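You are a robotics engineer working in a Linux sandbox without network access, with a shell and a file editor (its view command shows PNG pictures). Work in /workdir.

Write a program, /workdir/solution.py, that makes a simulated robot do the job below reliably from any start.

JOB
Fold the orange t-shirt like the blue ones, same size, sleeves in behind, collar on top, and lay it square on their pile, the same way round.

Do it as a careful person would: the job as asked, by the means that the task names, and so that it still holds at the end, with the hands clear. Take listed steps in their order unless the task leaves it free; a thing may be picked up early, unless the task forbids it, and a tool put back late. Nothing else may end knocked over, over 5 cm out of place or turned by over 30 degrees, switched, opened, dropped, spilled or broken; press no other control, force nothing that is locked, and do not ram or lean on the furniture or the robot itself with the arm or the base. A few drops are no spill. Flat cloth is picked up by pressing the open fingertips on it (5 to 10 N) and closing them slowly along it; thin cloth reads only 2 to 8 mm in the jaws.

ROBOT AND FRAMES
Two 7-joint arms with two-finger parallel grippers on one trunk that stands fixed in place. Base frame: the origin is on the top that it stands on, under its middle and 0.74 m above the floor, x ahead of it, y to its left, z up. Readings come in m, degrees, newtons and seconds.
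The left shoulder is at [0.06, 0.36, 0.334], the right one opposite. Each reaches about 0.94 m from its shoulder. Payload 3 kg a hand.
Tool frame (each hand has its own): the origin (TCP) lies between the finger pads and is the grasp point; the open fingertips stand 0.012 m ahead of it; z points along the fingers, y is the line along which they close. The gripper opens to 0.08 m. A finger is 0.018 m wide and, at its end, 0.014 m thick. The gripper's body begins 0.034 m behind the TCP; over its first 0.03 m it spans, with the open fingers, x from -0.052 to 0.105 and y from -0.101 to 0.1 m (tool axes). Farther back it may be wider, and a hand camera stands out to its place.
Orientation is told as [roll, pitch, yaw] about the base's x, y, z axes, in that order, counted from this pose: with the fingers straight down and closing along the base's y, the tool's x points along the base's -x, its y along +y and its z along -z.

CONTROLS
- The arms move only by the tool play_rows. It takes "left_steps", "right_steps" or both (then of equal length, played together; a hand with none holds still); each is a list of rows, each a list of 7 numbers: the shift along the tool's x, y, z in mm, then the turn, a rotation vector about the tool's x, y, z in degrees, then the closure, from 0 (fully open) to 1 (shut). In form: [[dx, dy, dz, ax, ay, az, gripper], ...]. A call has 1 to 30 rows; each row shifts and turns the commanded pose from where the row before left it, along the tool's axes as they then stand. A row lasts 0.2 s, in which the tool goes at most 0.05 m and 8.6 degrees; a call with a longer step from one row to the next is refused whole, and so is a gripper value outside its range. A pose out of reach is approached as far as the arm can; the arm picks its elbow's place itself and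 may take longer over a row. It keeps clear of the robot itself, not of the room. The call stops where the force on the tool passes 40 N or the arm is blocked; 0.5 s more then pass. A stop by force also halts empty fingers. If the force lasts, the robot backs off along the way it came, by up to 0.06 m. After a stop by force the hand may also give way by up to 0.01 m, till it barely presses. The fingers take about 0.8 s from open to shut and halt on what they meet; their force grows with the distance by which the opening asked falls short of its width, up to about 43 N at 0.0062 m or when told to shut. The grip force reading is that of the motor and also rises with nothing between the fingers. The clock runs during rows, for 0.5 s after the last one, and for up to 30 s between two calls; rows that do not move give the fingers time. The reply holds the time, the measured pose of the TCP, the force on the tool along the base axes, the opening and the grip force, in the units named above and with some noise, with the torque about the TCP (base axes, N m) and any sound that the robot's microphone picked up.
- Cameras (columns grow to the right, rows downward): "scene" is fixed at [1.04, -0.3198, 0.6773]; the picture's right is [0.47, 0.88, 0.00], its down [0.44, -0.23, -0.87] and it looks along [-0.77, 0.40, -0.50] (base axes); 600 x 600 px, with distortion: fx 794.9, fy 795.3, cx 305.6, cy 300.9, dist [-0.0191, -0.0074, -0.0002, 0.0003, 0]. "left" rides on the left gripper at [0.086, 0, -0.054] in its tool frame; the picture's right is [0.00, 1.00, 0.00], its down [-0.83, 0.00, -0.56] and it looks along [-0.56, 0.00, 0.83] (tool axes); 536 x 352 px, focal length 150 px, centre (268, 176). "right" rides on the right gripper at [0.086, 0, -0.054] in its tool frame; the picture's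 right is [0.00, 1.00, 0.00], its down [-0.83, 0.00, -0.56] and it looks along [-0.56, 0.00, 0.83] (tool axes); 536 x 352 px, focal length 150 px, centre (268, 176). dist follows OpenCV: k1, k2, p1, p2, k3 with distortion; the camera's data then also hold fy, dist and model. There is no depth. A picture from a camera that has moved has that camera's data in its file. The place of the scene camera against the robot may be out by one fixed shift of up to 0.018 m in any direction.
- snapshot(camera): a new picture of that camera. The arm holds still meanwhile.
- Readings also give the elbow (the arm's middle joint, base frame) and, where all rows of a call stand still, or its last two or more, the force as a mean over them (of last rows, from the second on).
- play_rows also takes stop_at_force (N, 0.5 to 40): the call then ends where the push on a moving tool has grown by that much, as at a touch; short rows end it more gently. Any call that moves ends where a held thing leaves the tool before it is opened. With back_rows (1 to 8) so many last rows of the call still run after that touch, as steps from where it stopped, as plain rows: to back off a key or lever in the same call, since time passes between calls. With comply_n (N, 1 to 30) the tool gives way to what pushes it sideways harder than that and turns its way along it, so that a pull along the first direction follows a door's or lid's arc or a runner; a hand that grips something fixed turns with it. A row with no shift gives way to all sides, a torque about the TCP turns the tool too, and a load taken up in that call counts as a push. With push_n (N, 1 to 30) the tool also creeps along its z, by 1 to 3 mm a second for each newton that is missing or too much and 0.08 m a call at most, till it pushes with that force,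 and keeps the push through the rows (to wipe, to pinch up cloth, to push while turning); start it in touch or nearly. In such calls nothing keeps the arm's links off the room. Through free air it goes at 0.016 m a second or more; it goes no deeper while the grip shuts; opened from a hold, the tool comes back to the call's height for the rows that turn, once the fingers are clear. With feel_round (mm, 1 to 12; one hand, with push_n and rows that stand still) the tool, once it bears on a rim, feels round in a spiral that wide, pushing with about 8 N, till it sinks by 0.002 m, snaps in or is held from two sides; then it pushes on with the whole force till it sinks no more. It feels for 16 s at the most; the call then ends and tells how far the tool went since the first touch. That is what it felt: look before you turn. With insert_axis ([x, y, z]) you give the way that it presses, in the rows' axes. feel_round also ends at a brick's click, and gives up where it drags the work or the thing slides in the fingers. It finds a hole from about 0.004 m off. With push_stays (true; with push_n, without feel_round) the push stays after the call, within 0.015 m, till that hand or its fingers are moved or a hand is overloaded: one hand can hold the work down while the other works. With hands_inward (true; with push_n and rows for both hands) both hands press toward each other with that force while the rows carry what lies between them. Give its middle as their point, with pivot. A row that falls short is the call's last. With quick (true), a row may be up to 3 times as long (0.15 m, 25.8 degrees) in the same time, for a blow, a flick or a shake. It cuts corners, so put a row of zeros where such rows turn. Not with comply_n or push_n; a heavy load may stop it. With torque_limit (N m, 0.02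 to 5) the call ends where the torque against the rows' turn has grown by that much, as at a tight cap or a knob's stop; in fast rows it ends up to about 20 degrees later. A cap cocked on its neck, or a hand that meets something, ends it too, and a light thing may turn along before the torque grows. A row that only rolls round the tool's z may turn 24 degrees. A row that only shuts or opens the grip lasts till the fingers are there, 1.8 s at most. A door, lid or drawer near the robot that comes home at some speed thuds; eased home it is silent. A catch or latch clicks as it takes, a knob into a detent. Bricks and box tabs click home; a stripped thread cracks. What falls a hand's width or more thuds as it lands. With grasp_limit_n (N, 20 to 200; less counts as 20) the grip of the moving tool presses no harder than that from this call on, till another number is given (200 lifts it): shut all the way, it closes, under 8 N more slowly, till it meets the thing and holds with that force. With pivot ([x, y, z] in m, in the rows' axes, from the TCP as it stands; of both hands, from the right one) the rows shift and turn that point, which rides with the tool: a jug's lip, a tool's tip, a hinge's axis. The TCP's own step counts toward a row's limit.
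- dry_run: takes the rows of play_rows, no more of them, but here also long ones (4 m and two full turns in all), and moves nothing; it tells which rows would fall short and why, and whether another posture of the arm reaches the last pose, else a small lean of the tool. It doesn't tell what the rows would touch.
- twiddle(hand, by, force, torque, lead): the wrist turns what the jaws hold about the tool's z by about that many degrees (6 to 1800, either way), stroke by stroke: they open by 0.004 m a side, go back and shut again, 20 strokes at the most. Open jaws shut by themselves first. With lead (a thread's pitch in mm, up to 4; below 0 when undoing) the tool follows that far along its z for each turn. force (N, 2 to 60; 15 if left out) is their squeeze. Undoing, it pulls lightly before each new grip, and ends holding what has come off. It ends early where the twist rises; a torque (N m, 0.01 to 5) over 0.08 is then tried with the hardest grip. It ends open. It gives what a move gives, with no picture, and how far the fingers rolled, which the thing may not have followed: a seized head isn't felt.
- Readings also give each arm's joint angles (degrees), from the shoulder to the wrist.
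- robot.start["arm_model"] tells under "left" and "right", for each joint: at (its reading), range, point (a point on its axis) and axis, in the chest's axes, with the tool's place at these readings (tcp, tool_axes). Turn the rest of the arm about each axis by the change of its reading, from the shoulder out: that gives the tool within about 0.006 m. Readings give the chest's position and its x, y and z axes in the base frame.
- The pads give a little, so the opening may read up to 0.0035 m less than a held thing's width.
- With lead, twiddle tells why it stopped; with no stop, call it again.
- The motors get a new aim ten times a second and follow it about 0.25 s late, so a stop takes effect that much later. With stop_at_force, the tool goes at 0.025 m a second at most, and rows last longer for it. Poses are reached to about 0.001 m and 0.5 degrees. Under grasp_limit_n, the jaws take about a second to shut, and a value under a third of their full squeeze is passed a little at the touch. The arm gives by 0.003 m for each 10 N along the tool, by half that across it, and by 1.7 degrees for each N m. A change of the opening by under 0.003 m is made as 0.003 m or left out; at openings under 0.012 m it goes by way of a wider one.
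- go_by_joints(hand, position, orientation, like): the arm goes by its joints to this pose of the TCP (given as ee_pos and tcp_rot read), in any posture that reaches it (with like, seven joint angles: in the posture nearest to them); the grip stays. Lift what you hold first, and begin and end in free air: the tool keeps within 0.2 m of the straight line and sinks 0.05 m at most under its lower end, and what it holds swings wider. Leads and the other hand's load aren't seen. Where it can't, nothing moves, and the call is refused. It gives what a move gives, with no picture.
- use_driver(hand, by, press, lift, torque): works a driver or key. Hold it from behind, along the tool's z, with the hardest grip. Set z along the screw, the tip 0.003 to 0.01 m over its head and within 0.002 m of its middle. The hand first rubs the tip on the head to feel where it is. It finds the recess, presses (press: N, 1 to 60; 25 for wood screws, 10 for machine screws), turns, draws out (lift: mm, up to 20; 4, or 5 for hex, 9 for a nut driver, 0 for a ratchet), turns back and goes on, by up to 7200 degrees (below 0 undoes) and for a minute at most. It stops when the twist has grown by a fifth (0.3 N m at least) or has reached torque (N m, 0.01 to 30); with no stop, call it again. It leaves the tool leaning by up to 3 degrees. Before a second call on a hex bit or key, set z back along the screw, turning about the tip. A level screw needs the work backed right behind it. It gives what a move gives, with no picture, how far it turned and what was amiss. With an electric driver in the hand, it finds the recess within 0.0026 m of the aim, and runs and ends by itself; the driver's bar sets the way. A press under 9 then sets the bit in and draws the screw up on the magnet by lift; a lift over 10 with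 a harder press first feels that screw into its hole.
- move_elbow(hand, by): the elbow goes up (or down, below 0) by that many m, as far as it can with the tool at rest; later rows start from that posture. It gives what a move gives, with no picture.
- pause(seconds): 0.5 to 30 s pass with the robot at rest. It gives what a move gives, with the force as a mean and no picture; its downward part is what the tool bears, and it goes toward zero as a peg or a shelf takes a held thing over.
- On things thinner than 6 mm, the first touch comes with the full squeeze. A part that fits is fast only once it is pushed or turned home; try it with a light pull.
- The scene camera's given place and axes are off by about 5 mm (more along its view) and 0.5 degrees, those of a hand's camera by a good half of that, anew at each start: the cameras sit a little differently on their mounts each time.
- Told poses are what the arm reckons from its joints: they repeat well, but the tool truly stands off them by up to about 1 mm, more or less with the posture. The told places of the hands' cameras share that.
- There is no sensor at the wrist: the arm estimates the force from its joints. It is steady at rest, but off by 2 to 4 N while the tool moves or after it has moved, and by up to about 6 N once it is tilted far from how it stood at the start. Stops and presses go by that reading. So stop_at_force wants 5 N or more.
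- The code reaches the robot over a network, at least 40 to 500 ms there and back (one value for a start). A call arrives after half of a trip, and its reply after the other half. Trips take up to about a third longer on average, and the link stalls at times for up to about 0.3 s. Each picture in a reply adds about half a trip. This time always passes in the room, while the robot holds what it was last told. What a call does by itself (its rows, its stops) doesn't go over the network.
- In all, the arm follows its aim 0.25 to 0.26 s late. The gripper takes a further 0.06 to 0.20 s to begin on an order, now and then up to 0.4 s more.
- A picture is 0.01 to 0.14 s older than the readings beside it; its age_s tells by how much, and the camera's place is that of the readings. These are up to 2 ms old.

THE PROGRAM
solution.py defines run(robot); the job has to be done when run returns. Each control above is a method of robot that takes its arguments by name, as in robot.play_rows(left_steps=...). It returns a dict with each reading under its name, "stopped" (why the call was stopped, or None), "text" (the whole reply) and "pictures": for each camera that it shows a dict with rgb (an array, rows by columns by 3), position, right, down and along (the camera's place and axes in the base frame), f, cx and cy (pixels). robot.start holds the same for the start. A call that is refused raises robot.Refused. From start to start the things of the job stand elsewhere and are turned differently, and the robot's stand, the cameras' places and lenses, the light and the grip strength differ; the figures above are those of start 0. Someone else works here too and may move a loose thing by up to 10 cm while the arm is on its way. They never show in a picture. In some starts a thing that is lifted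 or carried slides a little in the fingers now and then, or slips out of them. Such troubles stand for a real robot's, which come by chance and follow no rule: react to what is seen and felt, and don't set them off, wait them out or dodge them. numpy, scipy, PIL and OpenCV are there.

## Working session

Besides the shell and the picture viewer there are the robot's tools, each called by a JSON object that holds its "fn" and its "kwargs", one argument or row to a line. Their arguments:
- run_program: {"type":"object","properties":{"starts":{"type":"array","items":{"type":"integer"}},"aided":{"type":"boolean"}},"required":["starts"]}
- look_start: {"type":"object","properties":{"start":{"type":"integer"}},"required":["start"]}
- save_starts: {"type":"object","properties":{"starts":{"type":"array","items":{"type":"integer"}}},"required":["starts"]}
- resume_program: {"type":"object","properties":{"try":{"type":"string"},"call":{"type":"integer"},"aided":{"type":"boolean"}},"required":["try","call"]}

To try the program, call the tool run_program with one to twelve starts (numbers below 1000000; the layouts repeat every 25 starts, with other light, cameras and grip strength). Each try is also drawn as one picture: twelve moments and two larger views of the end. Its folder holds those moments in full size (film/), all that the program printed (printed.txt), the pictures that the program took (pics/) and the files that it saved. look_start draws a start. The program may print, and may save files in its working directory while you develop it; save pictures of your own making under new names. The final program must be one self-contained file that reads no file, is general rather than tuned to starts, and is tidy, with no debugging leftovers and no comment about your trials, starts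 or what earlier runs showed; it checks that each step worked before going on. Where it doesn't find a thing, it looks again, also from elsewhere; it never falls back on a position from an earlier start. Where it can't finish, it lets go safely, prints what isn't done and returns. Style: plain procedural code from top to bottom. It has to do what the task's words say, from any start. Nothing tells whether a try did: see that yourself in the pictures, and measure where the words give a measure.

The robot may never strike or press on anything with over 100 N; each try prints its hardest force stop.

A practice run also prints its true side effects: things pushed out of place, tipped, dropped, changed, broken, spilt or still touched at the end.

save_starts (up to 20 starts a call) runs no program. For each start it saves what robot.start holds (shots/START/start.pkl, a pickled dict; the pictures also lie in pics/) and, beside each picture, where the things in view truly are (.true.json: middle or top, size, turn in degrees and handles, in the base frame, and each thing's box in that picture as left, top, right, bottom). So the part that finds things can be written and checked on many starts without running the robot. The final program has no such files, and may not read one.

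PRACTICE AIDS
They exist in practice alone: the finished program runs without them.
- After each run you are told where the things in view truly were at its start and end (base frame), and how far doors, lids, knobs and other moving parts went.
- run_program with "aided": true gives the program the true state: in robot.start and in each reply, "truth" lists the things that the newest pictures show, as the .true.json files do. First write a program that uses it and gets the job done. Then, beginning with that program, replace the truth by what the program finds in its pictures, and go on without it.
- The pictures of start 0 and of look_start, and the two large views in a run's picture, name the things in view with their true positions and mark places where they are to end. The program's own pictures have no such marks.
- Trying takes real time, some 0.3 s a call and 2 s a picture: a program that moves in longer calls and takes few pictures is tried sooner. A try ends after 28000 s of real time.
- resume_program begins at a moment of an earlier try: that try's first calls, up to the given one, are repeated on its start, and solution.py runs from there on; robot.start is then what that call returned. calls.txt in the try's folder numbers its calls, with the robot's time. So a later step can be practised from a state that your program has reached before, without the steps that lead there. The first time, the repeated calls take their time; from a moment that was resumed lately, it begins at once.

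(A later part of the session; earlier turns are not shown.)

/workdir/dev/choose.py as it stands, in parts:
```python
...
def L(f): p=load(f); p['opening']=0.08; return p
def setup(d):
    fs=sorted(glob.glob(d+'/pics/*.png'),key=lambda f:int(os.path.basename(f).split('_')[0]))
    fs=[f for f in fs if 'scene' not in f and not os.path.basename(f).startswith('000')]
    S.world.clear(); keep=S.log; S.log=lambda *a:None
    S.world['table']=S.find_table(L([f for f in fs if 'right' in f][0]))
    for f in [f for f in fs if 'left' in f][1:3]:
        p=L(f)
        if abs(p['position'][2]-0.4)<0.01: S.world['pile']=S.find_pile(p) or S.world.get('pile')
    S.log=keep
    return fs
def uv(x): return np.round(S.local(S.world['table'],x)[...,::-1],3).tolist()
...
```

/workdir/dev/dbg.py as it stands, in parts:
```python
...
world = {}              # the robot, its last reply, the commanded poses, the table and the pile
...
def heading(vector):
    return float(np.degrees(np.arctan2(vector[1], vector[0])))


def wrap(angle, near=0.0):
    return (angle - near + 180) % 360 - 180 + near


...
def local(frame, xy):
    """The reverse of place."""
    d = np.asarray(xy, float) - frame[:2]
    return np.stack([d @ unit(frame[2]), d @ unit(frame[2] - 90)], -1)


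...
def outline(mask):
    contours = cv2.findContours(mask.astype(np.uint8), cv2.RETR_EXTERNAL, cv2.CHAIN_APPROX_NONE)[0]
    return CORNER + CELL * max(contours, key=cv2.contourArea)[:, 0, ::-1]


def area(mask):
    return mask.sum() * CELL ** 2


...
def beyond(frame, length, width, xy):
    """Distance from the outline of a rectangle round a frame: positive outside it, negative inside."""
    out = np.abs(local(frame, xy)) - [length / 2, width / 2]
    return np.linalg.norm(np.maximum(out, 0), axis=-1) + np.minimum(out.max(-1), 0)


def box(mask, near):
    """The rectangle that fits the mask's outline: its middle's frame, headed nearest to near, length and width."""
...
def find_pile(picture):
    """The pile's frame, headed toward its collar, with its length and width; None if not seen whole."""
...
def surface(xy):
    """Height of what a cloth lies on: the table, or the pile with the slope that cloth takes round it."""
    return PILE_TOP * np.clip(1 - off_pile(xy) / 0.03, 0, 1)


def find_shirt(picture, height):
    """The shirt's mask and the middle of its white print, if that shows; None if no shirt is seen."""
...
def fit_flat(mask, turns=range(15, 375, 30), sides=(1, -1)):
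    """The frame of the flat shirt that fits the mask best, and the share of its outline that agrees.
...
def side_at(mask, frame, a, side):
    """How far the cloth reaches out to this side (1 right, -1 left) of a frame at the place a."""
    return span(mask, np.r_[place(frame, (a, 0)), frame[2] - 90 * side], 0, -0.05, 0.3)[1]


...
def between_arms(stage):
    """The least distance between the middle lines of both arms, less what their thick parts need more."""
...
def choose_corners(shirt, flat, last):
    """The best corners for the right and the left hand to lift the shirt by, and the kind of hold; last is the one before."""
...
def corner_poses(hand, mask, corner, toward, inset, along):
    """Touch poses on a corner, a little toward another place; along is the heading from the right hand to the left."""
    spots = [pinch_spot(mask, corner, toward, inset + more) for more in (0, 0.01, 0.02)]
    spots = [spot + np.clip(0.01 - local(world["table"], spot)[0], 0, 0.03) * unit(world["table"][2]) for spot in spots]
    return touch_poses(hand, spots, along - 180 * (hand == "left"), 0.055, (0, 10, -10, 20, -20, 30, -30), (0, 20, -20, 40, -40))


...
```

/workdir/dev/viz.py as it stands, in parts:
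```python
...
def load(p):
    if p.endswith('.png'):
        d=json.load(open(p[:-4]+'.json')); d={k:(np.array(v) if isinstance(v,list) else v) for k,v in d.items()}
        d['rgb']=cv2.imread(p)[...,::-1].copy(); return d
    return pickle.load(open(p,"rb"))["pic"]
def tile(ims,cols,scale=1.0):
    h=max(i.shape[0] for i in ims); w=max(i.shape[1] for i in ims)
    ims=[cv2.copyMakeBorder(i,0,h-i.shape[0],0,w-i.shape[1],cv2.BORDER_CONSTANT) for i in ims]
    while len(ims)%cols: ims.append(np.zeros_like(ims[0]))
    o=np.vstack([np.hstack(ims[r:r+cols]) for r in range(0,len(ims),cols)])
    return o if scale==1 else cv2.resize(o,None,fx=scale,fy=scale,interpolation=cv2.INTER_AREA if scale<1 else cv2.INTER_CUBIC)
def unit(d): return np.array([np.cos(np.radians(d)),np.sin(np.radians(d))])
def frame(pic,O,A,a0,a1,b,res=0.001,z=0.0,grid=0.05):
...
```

View /workdir/my/b.png

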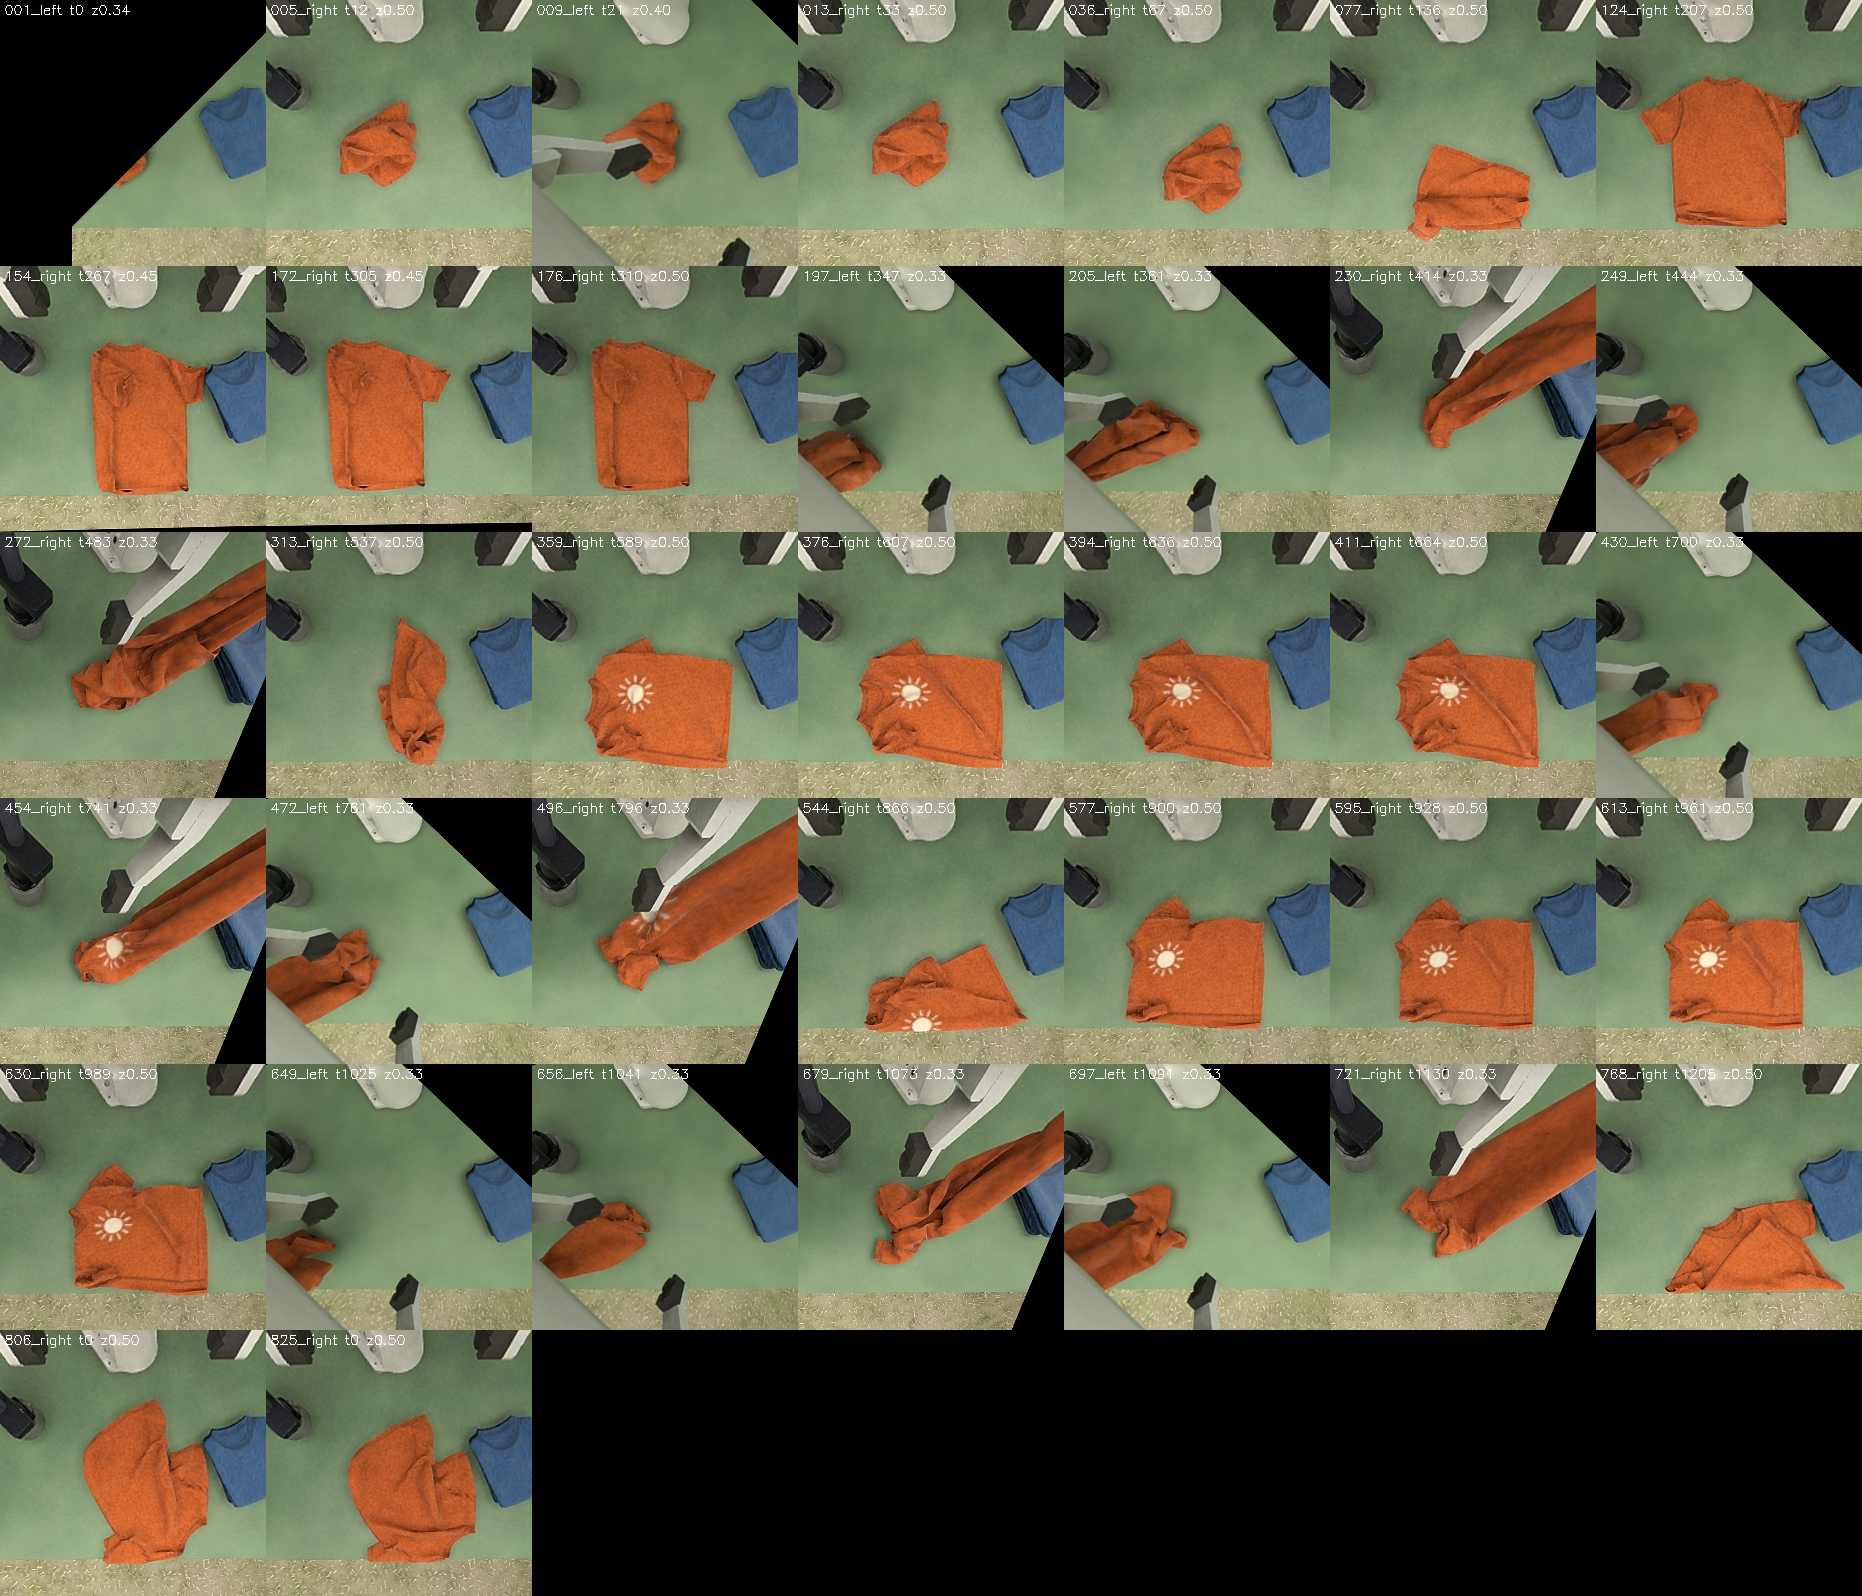

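View /workdir/my/a.png

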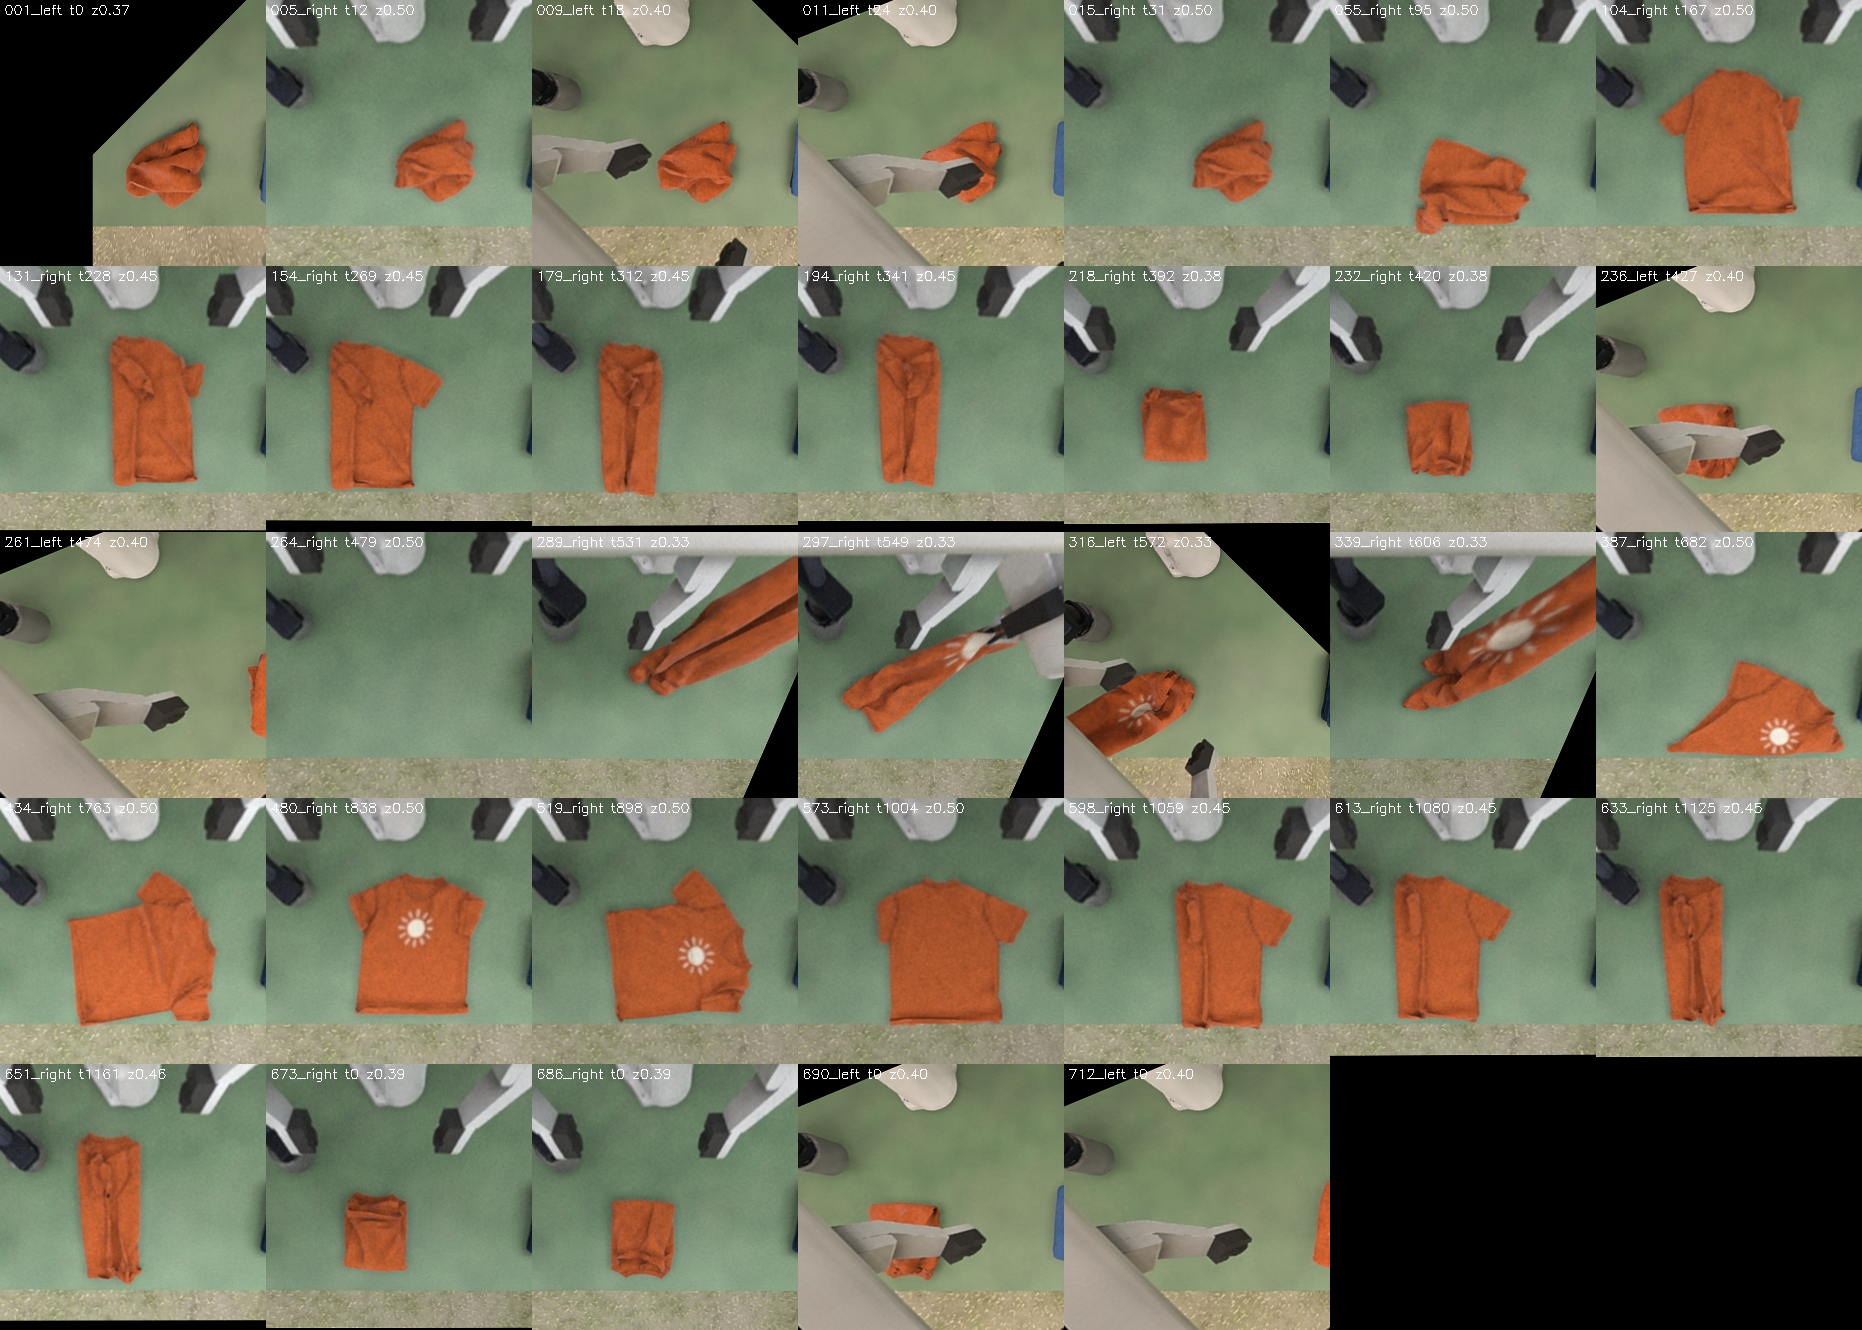

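```bash
cd /workdir; cat > /tmp/c.py <<'EOF'
import sys; sys.path.insert(0,'/workdir/dev')
from choose import *
d='/workdir/runs/070_start203'; fs=setup(d); S.log=lambda *a:None
print('pile',uv(S.world['pile']['frame'][:2]),S.world['pile'])
for k in ('172',):
    sh=S.find_shirt(L(d+'/pics/%s_right.png'%k),S.surface(S.GRID)+0.004)
    fr,ag=S.fit_flat(sh['mask'],[135],(1,)); half=S.world['pile']['width']/2
    edge=np.array([S.side_at(sh['mask'],fr,a,-1) for a in (0.04,0.12,0.2,0.28)])
    print(k,fr,ag,edge,half,edge-half+np.linspace(0.018,0.006,4))
for k in ('359','411','577','630','806'):
    sh=S.find_shirt(L(d+'/pics/%s_right.png'%k),S.surface(S.GRID)+0.004); fr,ag=S.fit_flat(sh['mask'])
    r,l,h=S.choose_corners(sh,fr if ag>0.8 else None,'side')
    o={hand:S.corner_poses(hand,sh['mask'],c,ot,0.021,S.heading(l-r)) for hand,c,ot in (('left',l,r),('right',r,l))}
    S.world['left']=o['left'][0] if o['left'] else np.zeros(7); S.world['right']=o['right'][0] if o['right'] else np.zeros(7)
    b=[S.between_arms({'left':a,'right':c}) for a in o['left'][::3] for c in o['right'][::3]]
    print(k,'area %.3f'%S.area(sh['mask']),'%.0f %.2f'%(S.wrap(fr[2]-135),ag),h,uv(r),uv(l),'head %.0f'%S.heading(l-r),{k:len(v) for k,v in o.items()},b and max(b))
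EOF
python3 /tmp/c.py; grep -h "near edge" runs/06[5-9]_start*/log.txt | cut -c1-75; sed -n 340,360p runs/070_start203/calls.txt
```

```text
pile [0.597, 0.274] {'frame': array([  0.50347936,   0.34384986, 159.74675132]), 'length': np.float64(0.2216455158096698), 'width': np.float64(0.17866711631702104)}
172 [ 4.16134842e-01 -1.17640590e-01  1.37927617e+02] 1.0 [0.099 0.102 0.102 0.102] 0.08933355815851052 [0.02766644 0.02666644 0.02266644 0.01866644]
359 area 0.124 85 0.97 hem [0.464, -0.023] [0.48, 0.271] head 133 {'left': 0, 'right': 90} []
411 area 0.114 85 0.78 hem [0.508, -0.016] [0.477, 0.283] head 142 {'left': 0, 'right': 88} []
577 area 0.120 88 0.93 hem [0.468, -0.007] [0.478, 0.291] head 134 {'left': 0, 'right': 90} []
630 area 0.116 89 0.87 hem [0.501, -0.006] [0.483, 0.291] head 139 {'left': 0, 'right': 86} []
806 area 0.117 -148 0.69 hem [0.157, 0.309] [0.36, 0.456] head 82 {'left': 0, 'right': 90} []
near edge [0.091, 0.093, 0.089, 0.09] [0.387, -0.14, 137.552] 1.0 lane 0.16
near edge [0.073, 0.081, 0.083, 0.087] [0.409, -0.135, 136.438] 1.0 lane 0.
near edge [0.065, 0.075, 0.083, 0.088] [0.39, -0.129, 133.362] 1.0 lane 0.1
near edge [0.078, 0.08, 0.08, 0.085] [0.387, -0.137, 133.378] 1.0 lane 0.19
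near edge [0.077, 0.082, 0.088, 0.089] [0.395, -0.133, 134.198] 1.0 lane 0.
near edge [0.084, 0.093, 0.092, 0.095] [0.406, -0.136, 134.729] 1.0 lane 0.
near edge [0.081, 0.088, 0.091, 0.097] [0.394, -0.13, 132.576] 0.992 lane 0
near edge [0.083, 0.091, 0.086, 0.079] [0.411, -0.133, 140.555] 0.952 lane 
near edge [0.07, 0.078, 0.083, 0.086] [0.372, -0.155, 133.542] 1.0 lane 0.1
near edge [0.077, 0.082, 0.086, 0.087] [0.391, -0.131, 134.374] 1.0 lane 0.
near edge [0.068, 0.074, 0.08, 0.082] [0.384, -0.142, 131.668] 1.0 lane 0.1
near edge [0.088, 0.093, 0.096, 0.1] [0.375, -0.15, 132.644] 1.0 lane 0.165
near edge [0.08, 0.085, 0.087, 0.088] [0.373, -0.149, 132.234] 1.0 lane 0.1
near edge [0.075, 0.081, 0.085, 0.09] [0.385, -0.166, 133.207] 0.984 lane 0
near edge [0.076, 0.078, 0.079, 0.081] [0.392, -0.136, 134.403] 1.0 lane 0.
near edge [0.078, 0.076, 0.082, 0.081] [0.386, -0.138, 138.179] 0.913 lane 
near edge [0.09, 0.096, 0.098, 0.099] [0.383, -0.156, 127.638] 1.0 lane 0.1
near edge [0.082, 0.089, 0.097, 0.102] [0.371, -0.156, 131.568] 1.0 lane 0.
near edge [0.076, 0.082, 0.088, 0.091] [0.37, -0.148, 133.222] 0.992 lane 0
near edge [0.082, 0.092, 0.091, 0.091] [0.398, -0.162, 135.594] 1.0 lane 0.
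near edge [0.08, 0.09, 0.089, 0.088] [0.382, -0.155, 134.256] 0.992 lane 0.
near edge [0.073, 0.078, 0.085, 0.09] [0.381, -0.149, 135.536] 0.968 lane 0
near edge [0.082, 0.082, 0.086, 0.083] [0.389, -0.141, 137.001] 1.0 lane 0.
near edge [0.081, 0.082, 0.083, 0.084] [0.375, -0.142, 135.996] 0.937 lane 
near edge [0.074, 0.077, 0.078, 0.078] [0.39, -0.13, 134.709] 0.968 lane 0.
near edge [0.086, 0.091, 0.089, 0.095] [0.393, -0.129, 134.162] 1.0 lane 0.
near edge [0.08, 0.09, 0.095, 0.1] [0.393, -0.137, 132.831] 1.0 lane 0.19 o
near edge [0.066, 0.072, 0.072, 0.075] [0.395, -0.146, 133.964] 1.0 lane 0.
near edge [0.062, 0.068, 0.071, 0.076] [0.384, -0.129, 133.24] 1.0 lane 0.1
near edge [0.069, 0.072, 0.077, 0.076] [0.385, -0.14, 133.554] 1.0 lane 0.1
near edge [0.088, 0.098, 0.1, 0.102] [0.38, -0.142, 134.177] 1.0 lane 0.165
near edge [0.091, 0.093, 0.092, 0.094] [0.414, -0.141, 134.716] 1.0 lane 0.
near edge [0.089, 0.092, 0.092, 0.097] [0.405, -0.142, 132.663] 1.0 lane 0.
near edge [0.075, 0.08, 0.084, 0.087] [0.398, -0.127, 135.98] 0.952 lane 0.
near edge [0.083, 0.085, 0.085, 0.083] [0.382, -0.143, 137.015] 0.937 lane 
near edge [0.086, 0.084, 0.083, 0.083] [0.377, -0.148, 134.684] 1.0 lane 0.
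near edge [0.074, 0.082, 0.088, 0.09] [0.372, -0.16, 132.547] 1.0 lane 0.16
near edge [0.086, 0.097, 0.1, 0.104] [0.386, -0.153, 132.751] 0.929 lane 0.
340 569.4 s play_rows
341 570.2 s play_rows
342 571.1 s play_rows
343 572.0 s play_rows
344 572.9 s play_rows
345 573.8 s play_rows
346 574.7 s play_rows
347 576.0 s play_rows
348 578.3 s play_rows
349 578.5 s snapshot
350 581.5 s play_rows
351 581.7 s dry_run
352 582.7 s play_rows
353 584.0 s play_rows
354 585.1 s play_rows
355 586.0 s play_rows
356 586.9 s play_rows
357 587.8 s play_rows
358 588.6 s play_rows
359 589.5 s play_rows
360 590.4 s play_rows
```

```bash
cd /workdir; cat > /tmp/d.py <<'EOF'
import sys; sys.path.insert(0,'/workdir/dev')
from choose import *
from viz import frame,tile
d='/workdir/runs/070_start207'; S.log=lambda *a:None
pile=S.find_pile(L(d+'/pics/236_left.png')); S.world['pile']=pile; p=L(d+'/pics/261_left.png')
sh=S.find_shirt(p,S.PILE_TOP+0.008); m=sh['mask']; rim=S.outline(m); size=np.array([pile['length'],pile['width']])
ab=S.local(pile['frame'],rim); proud=np.r_[ab.max(0),-ab.min(0)]-np.tile(size,2)/2
fr,l,w=S.box(m,pile['frame'][2])
e=np.array([[S.side_at(m,fr,a,s) for a in np.linspace(-0.09,0.07,17)] for s in (1,-1)])
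print('pile',np.round(size,3),'proud',np.round(proud,3),'size %.3f %.3f'%(l,w),'out %.3f'%S.beyond(fr,l,w,rim).max(),'bulge',np.round(e.max(1)-np.quantile(e,0.25,axis=1),3),'print',np.round(S.local(fr,sh['print']),3))
ims=[frame(p,pile['frame'][:2],pile['frame'][2],-.17,.17,.17,.34/500,0.055,0)]
for k in ('124','154','172'):
    ims.append(frame(L('/workdir/runs/070_start203/pics/%s_right.png'%k),0.388*S.unit(-45)+0.23*S.unit(135)+0.28*S.unit(45),135,-.27,.27,.27,.54/500,0.005,0))
cv2.imwrite('/workdir/my/a.png',tile(ims,4))
EOF
python3 /tmp/d.py
```

```text
pile [0.22  0.181] proud [0.001 0.009 0.013 0.021] size 0.222 0.189 out 0.014 bulge [0.014 0.016] print [-0.034  0.005]
```

View /workdir/my/a.png

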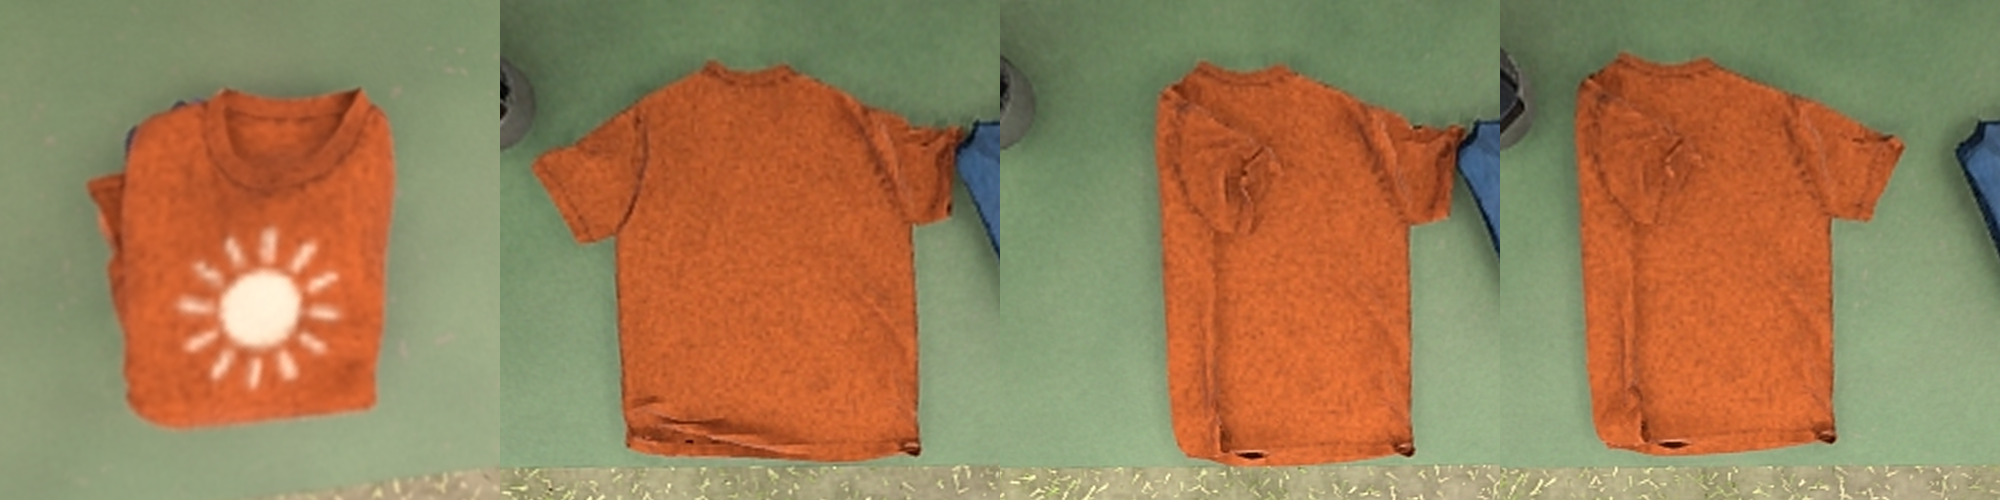

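```bash
cd /workdir; cat > /tmp/f.py <<'EOF'
import sys; sys.path.insert(0,'/workdir/dev')
from choose import *
import pickle
S.log=lambda *a:None
items=[]
for s in (200,203,207):
    d='/workdir/runs/070_start%d'%s; fs=setup(d); S.log=lambda *a:None
    for f in fs:
        p=L(f)
        if p['position'][2]>0.48 and int(os.path.basename(f)[:3])>10: items.append(('%d_%s'%(s,os.path.basename(f)[:3]),p,dict(S.world)))
for f in sorted(glob.glob('/workdir/runs/06[3-9]_start*/v*_right_spread.pkl')):
    D=pickle.load(open(f,'rb')); items.append((f.split('/')[3].replace('start','')+'_'+os.path.basename(f)[1:4],D['pic'],dict(table=D['table'],pile=D['pile'])))
out=[]
for name,p,w in items:
    S.world.clear(); S.world.update(w)
    sh=S.find_shirt(p,S.surface(S.GRID)+0.004)
    if sh is None or S.area(sh['mask'])<0.078: continue
    fr,ag=S.fit_flat(sh['mask']); out.append((name,p,w,fr,ag,S.area(sh['mask'])))
pickle.dump(out,open('/workdir/my/open_states.pkl','wb')); print(len(items),len(out))
EOF
time python3 /tmp/f.py; cat > /tmp/g.py <<'EOF'
import sys; sys.path.insert(0,'/workdir/dev')
from choose import *
import pickle
from viz import frame,tile
S.log=lambda *a:None; ims=[]; n=210; H=0.36
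for name,p,w,fr,ag,ar in sorted(pickle.load(open('/workdir/my/open_states.pkl','rb')),key=lambda o:-o[5]):
    if ag>0.8 or ar<0.088: continue
    S.world.clear(); S.world.update(w); sh=S.find_shirt(p,S.surface(S.GRID)+0.004)
    O=0.388*S.unit(-45)+0.24*S.unit(135)+0.3*S.unit(45)
    im=np.ascontiguousarray(frame(p,O,135,-H,H,H,2*H/n,0.005,0))
    def px(xy): a,b=S.local(np.r_[O,135],xy); return int((b+H)*n/2/H),int((H-a)*n/2/H)
    r,l,h=S.choose_corners(sh,None,'hem')
    if r is not None: cv2.line(im,px(r),px(l),(255,255,255),2)
    rim=S.outline(sh['mask']); ab=S.local(fr,rim); hem=[rim[np.argmax(s*ab[:,1]-ab[:,0])] for s in (1,-1)]
    cv2.line(im,px(hem[0]),px(hem[1]),(255,0,255),1)
    for q in hem: cv2.circle(im,px(q),4,(255,0,255),-1)
    cv2.putText(im,'%s %.3f %.2f'%(name,ar,ag),(2,12),0,0.4,(255,255,0),1); ims.append(im)
print(len(ims)); cv2.imwrite('/workdir/my/a.png',tile(ims[:72],9))
EOF
python3 /tmp/g.py
```

```text
478 186
62
real	1m5.288s
user	1m1.026s
sys	0m4.867s
```

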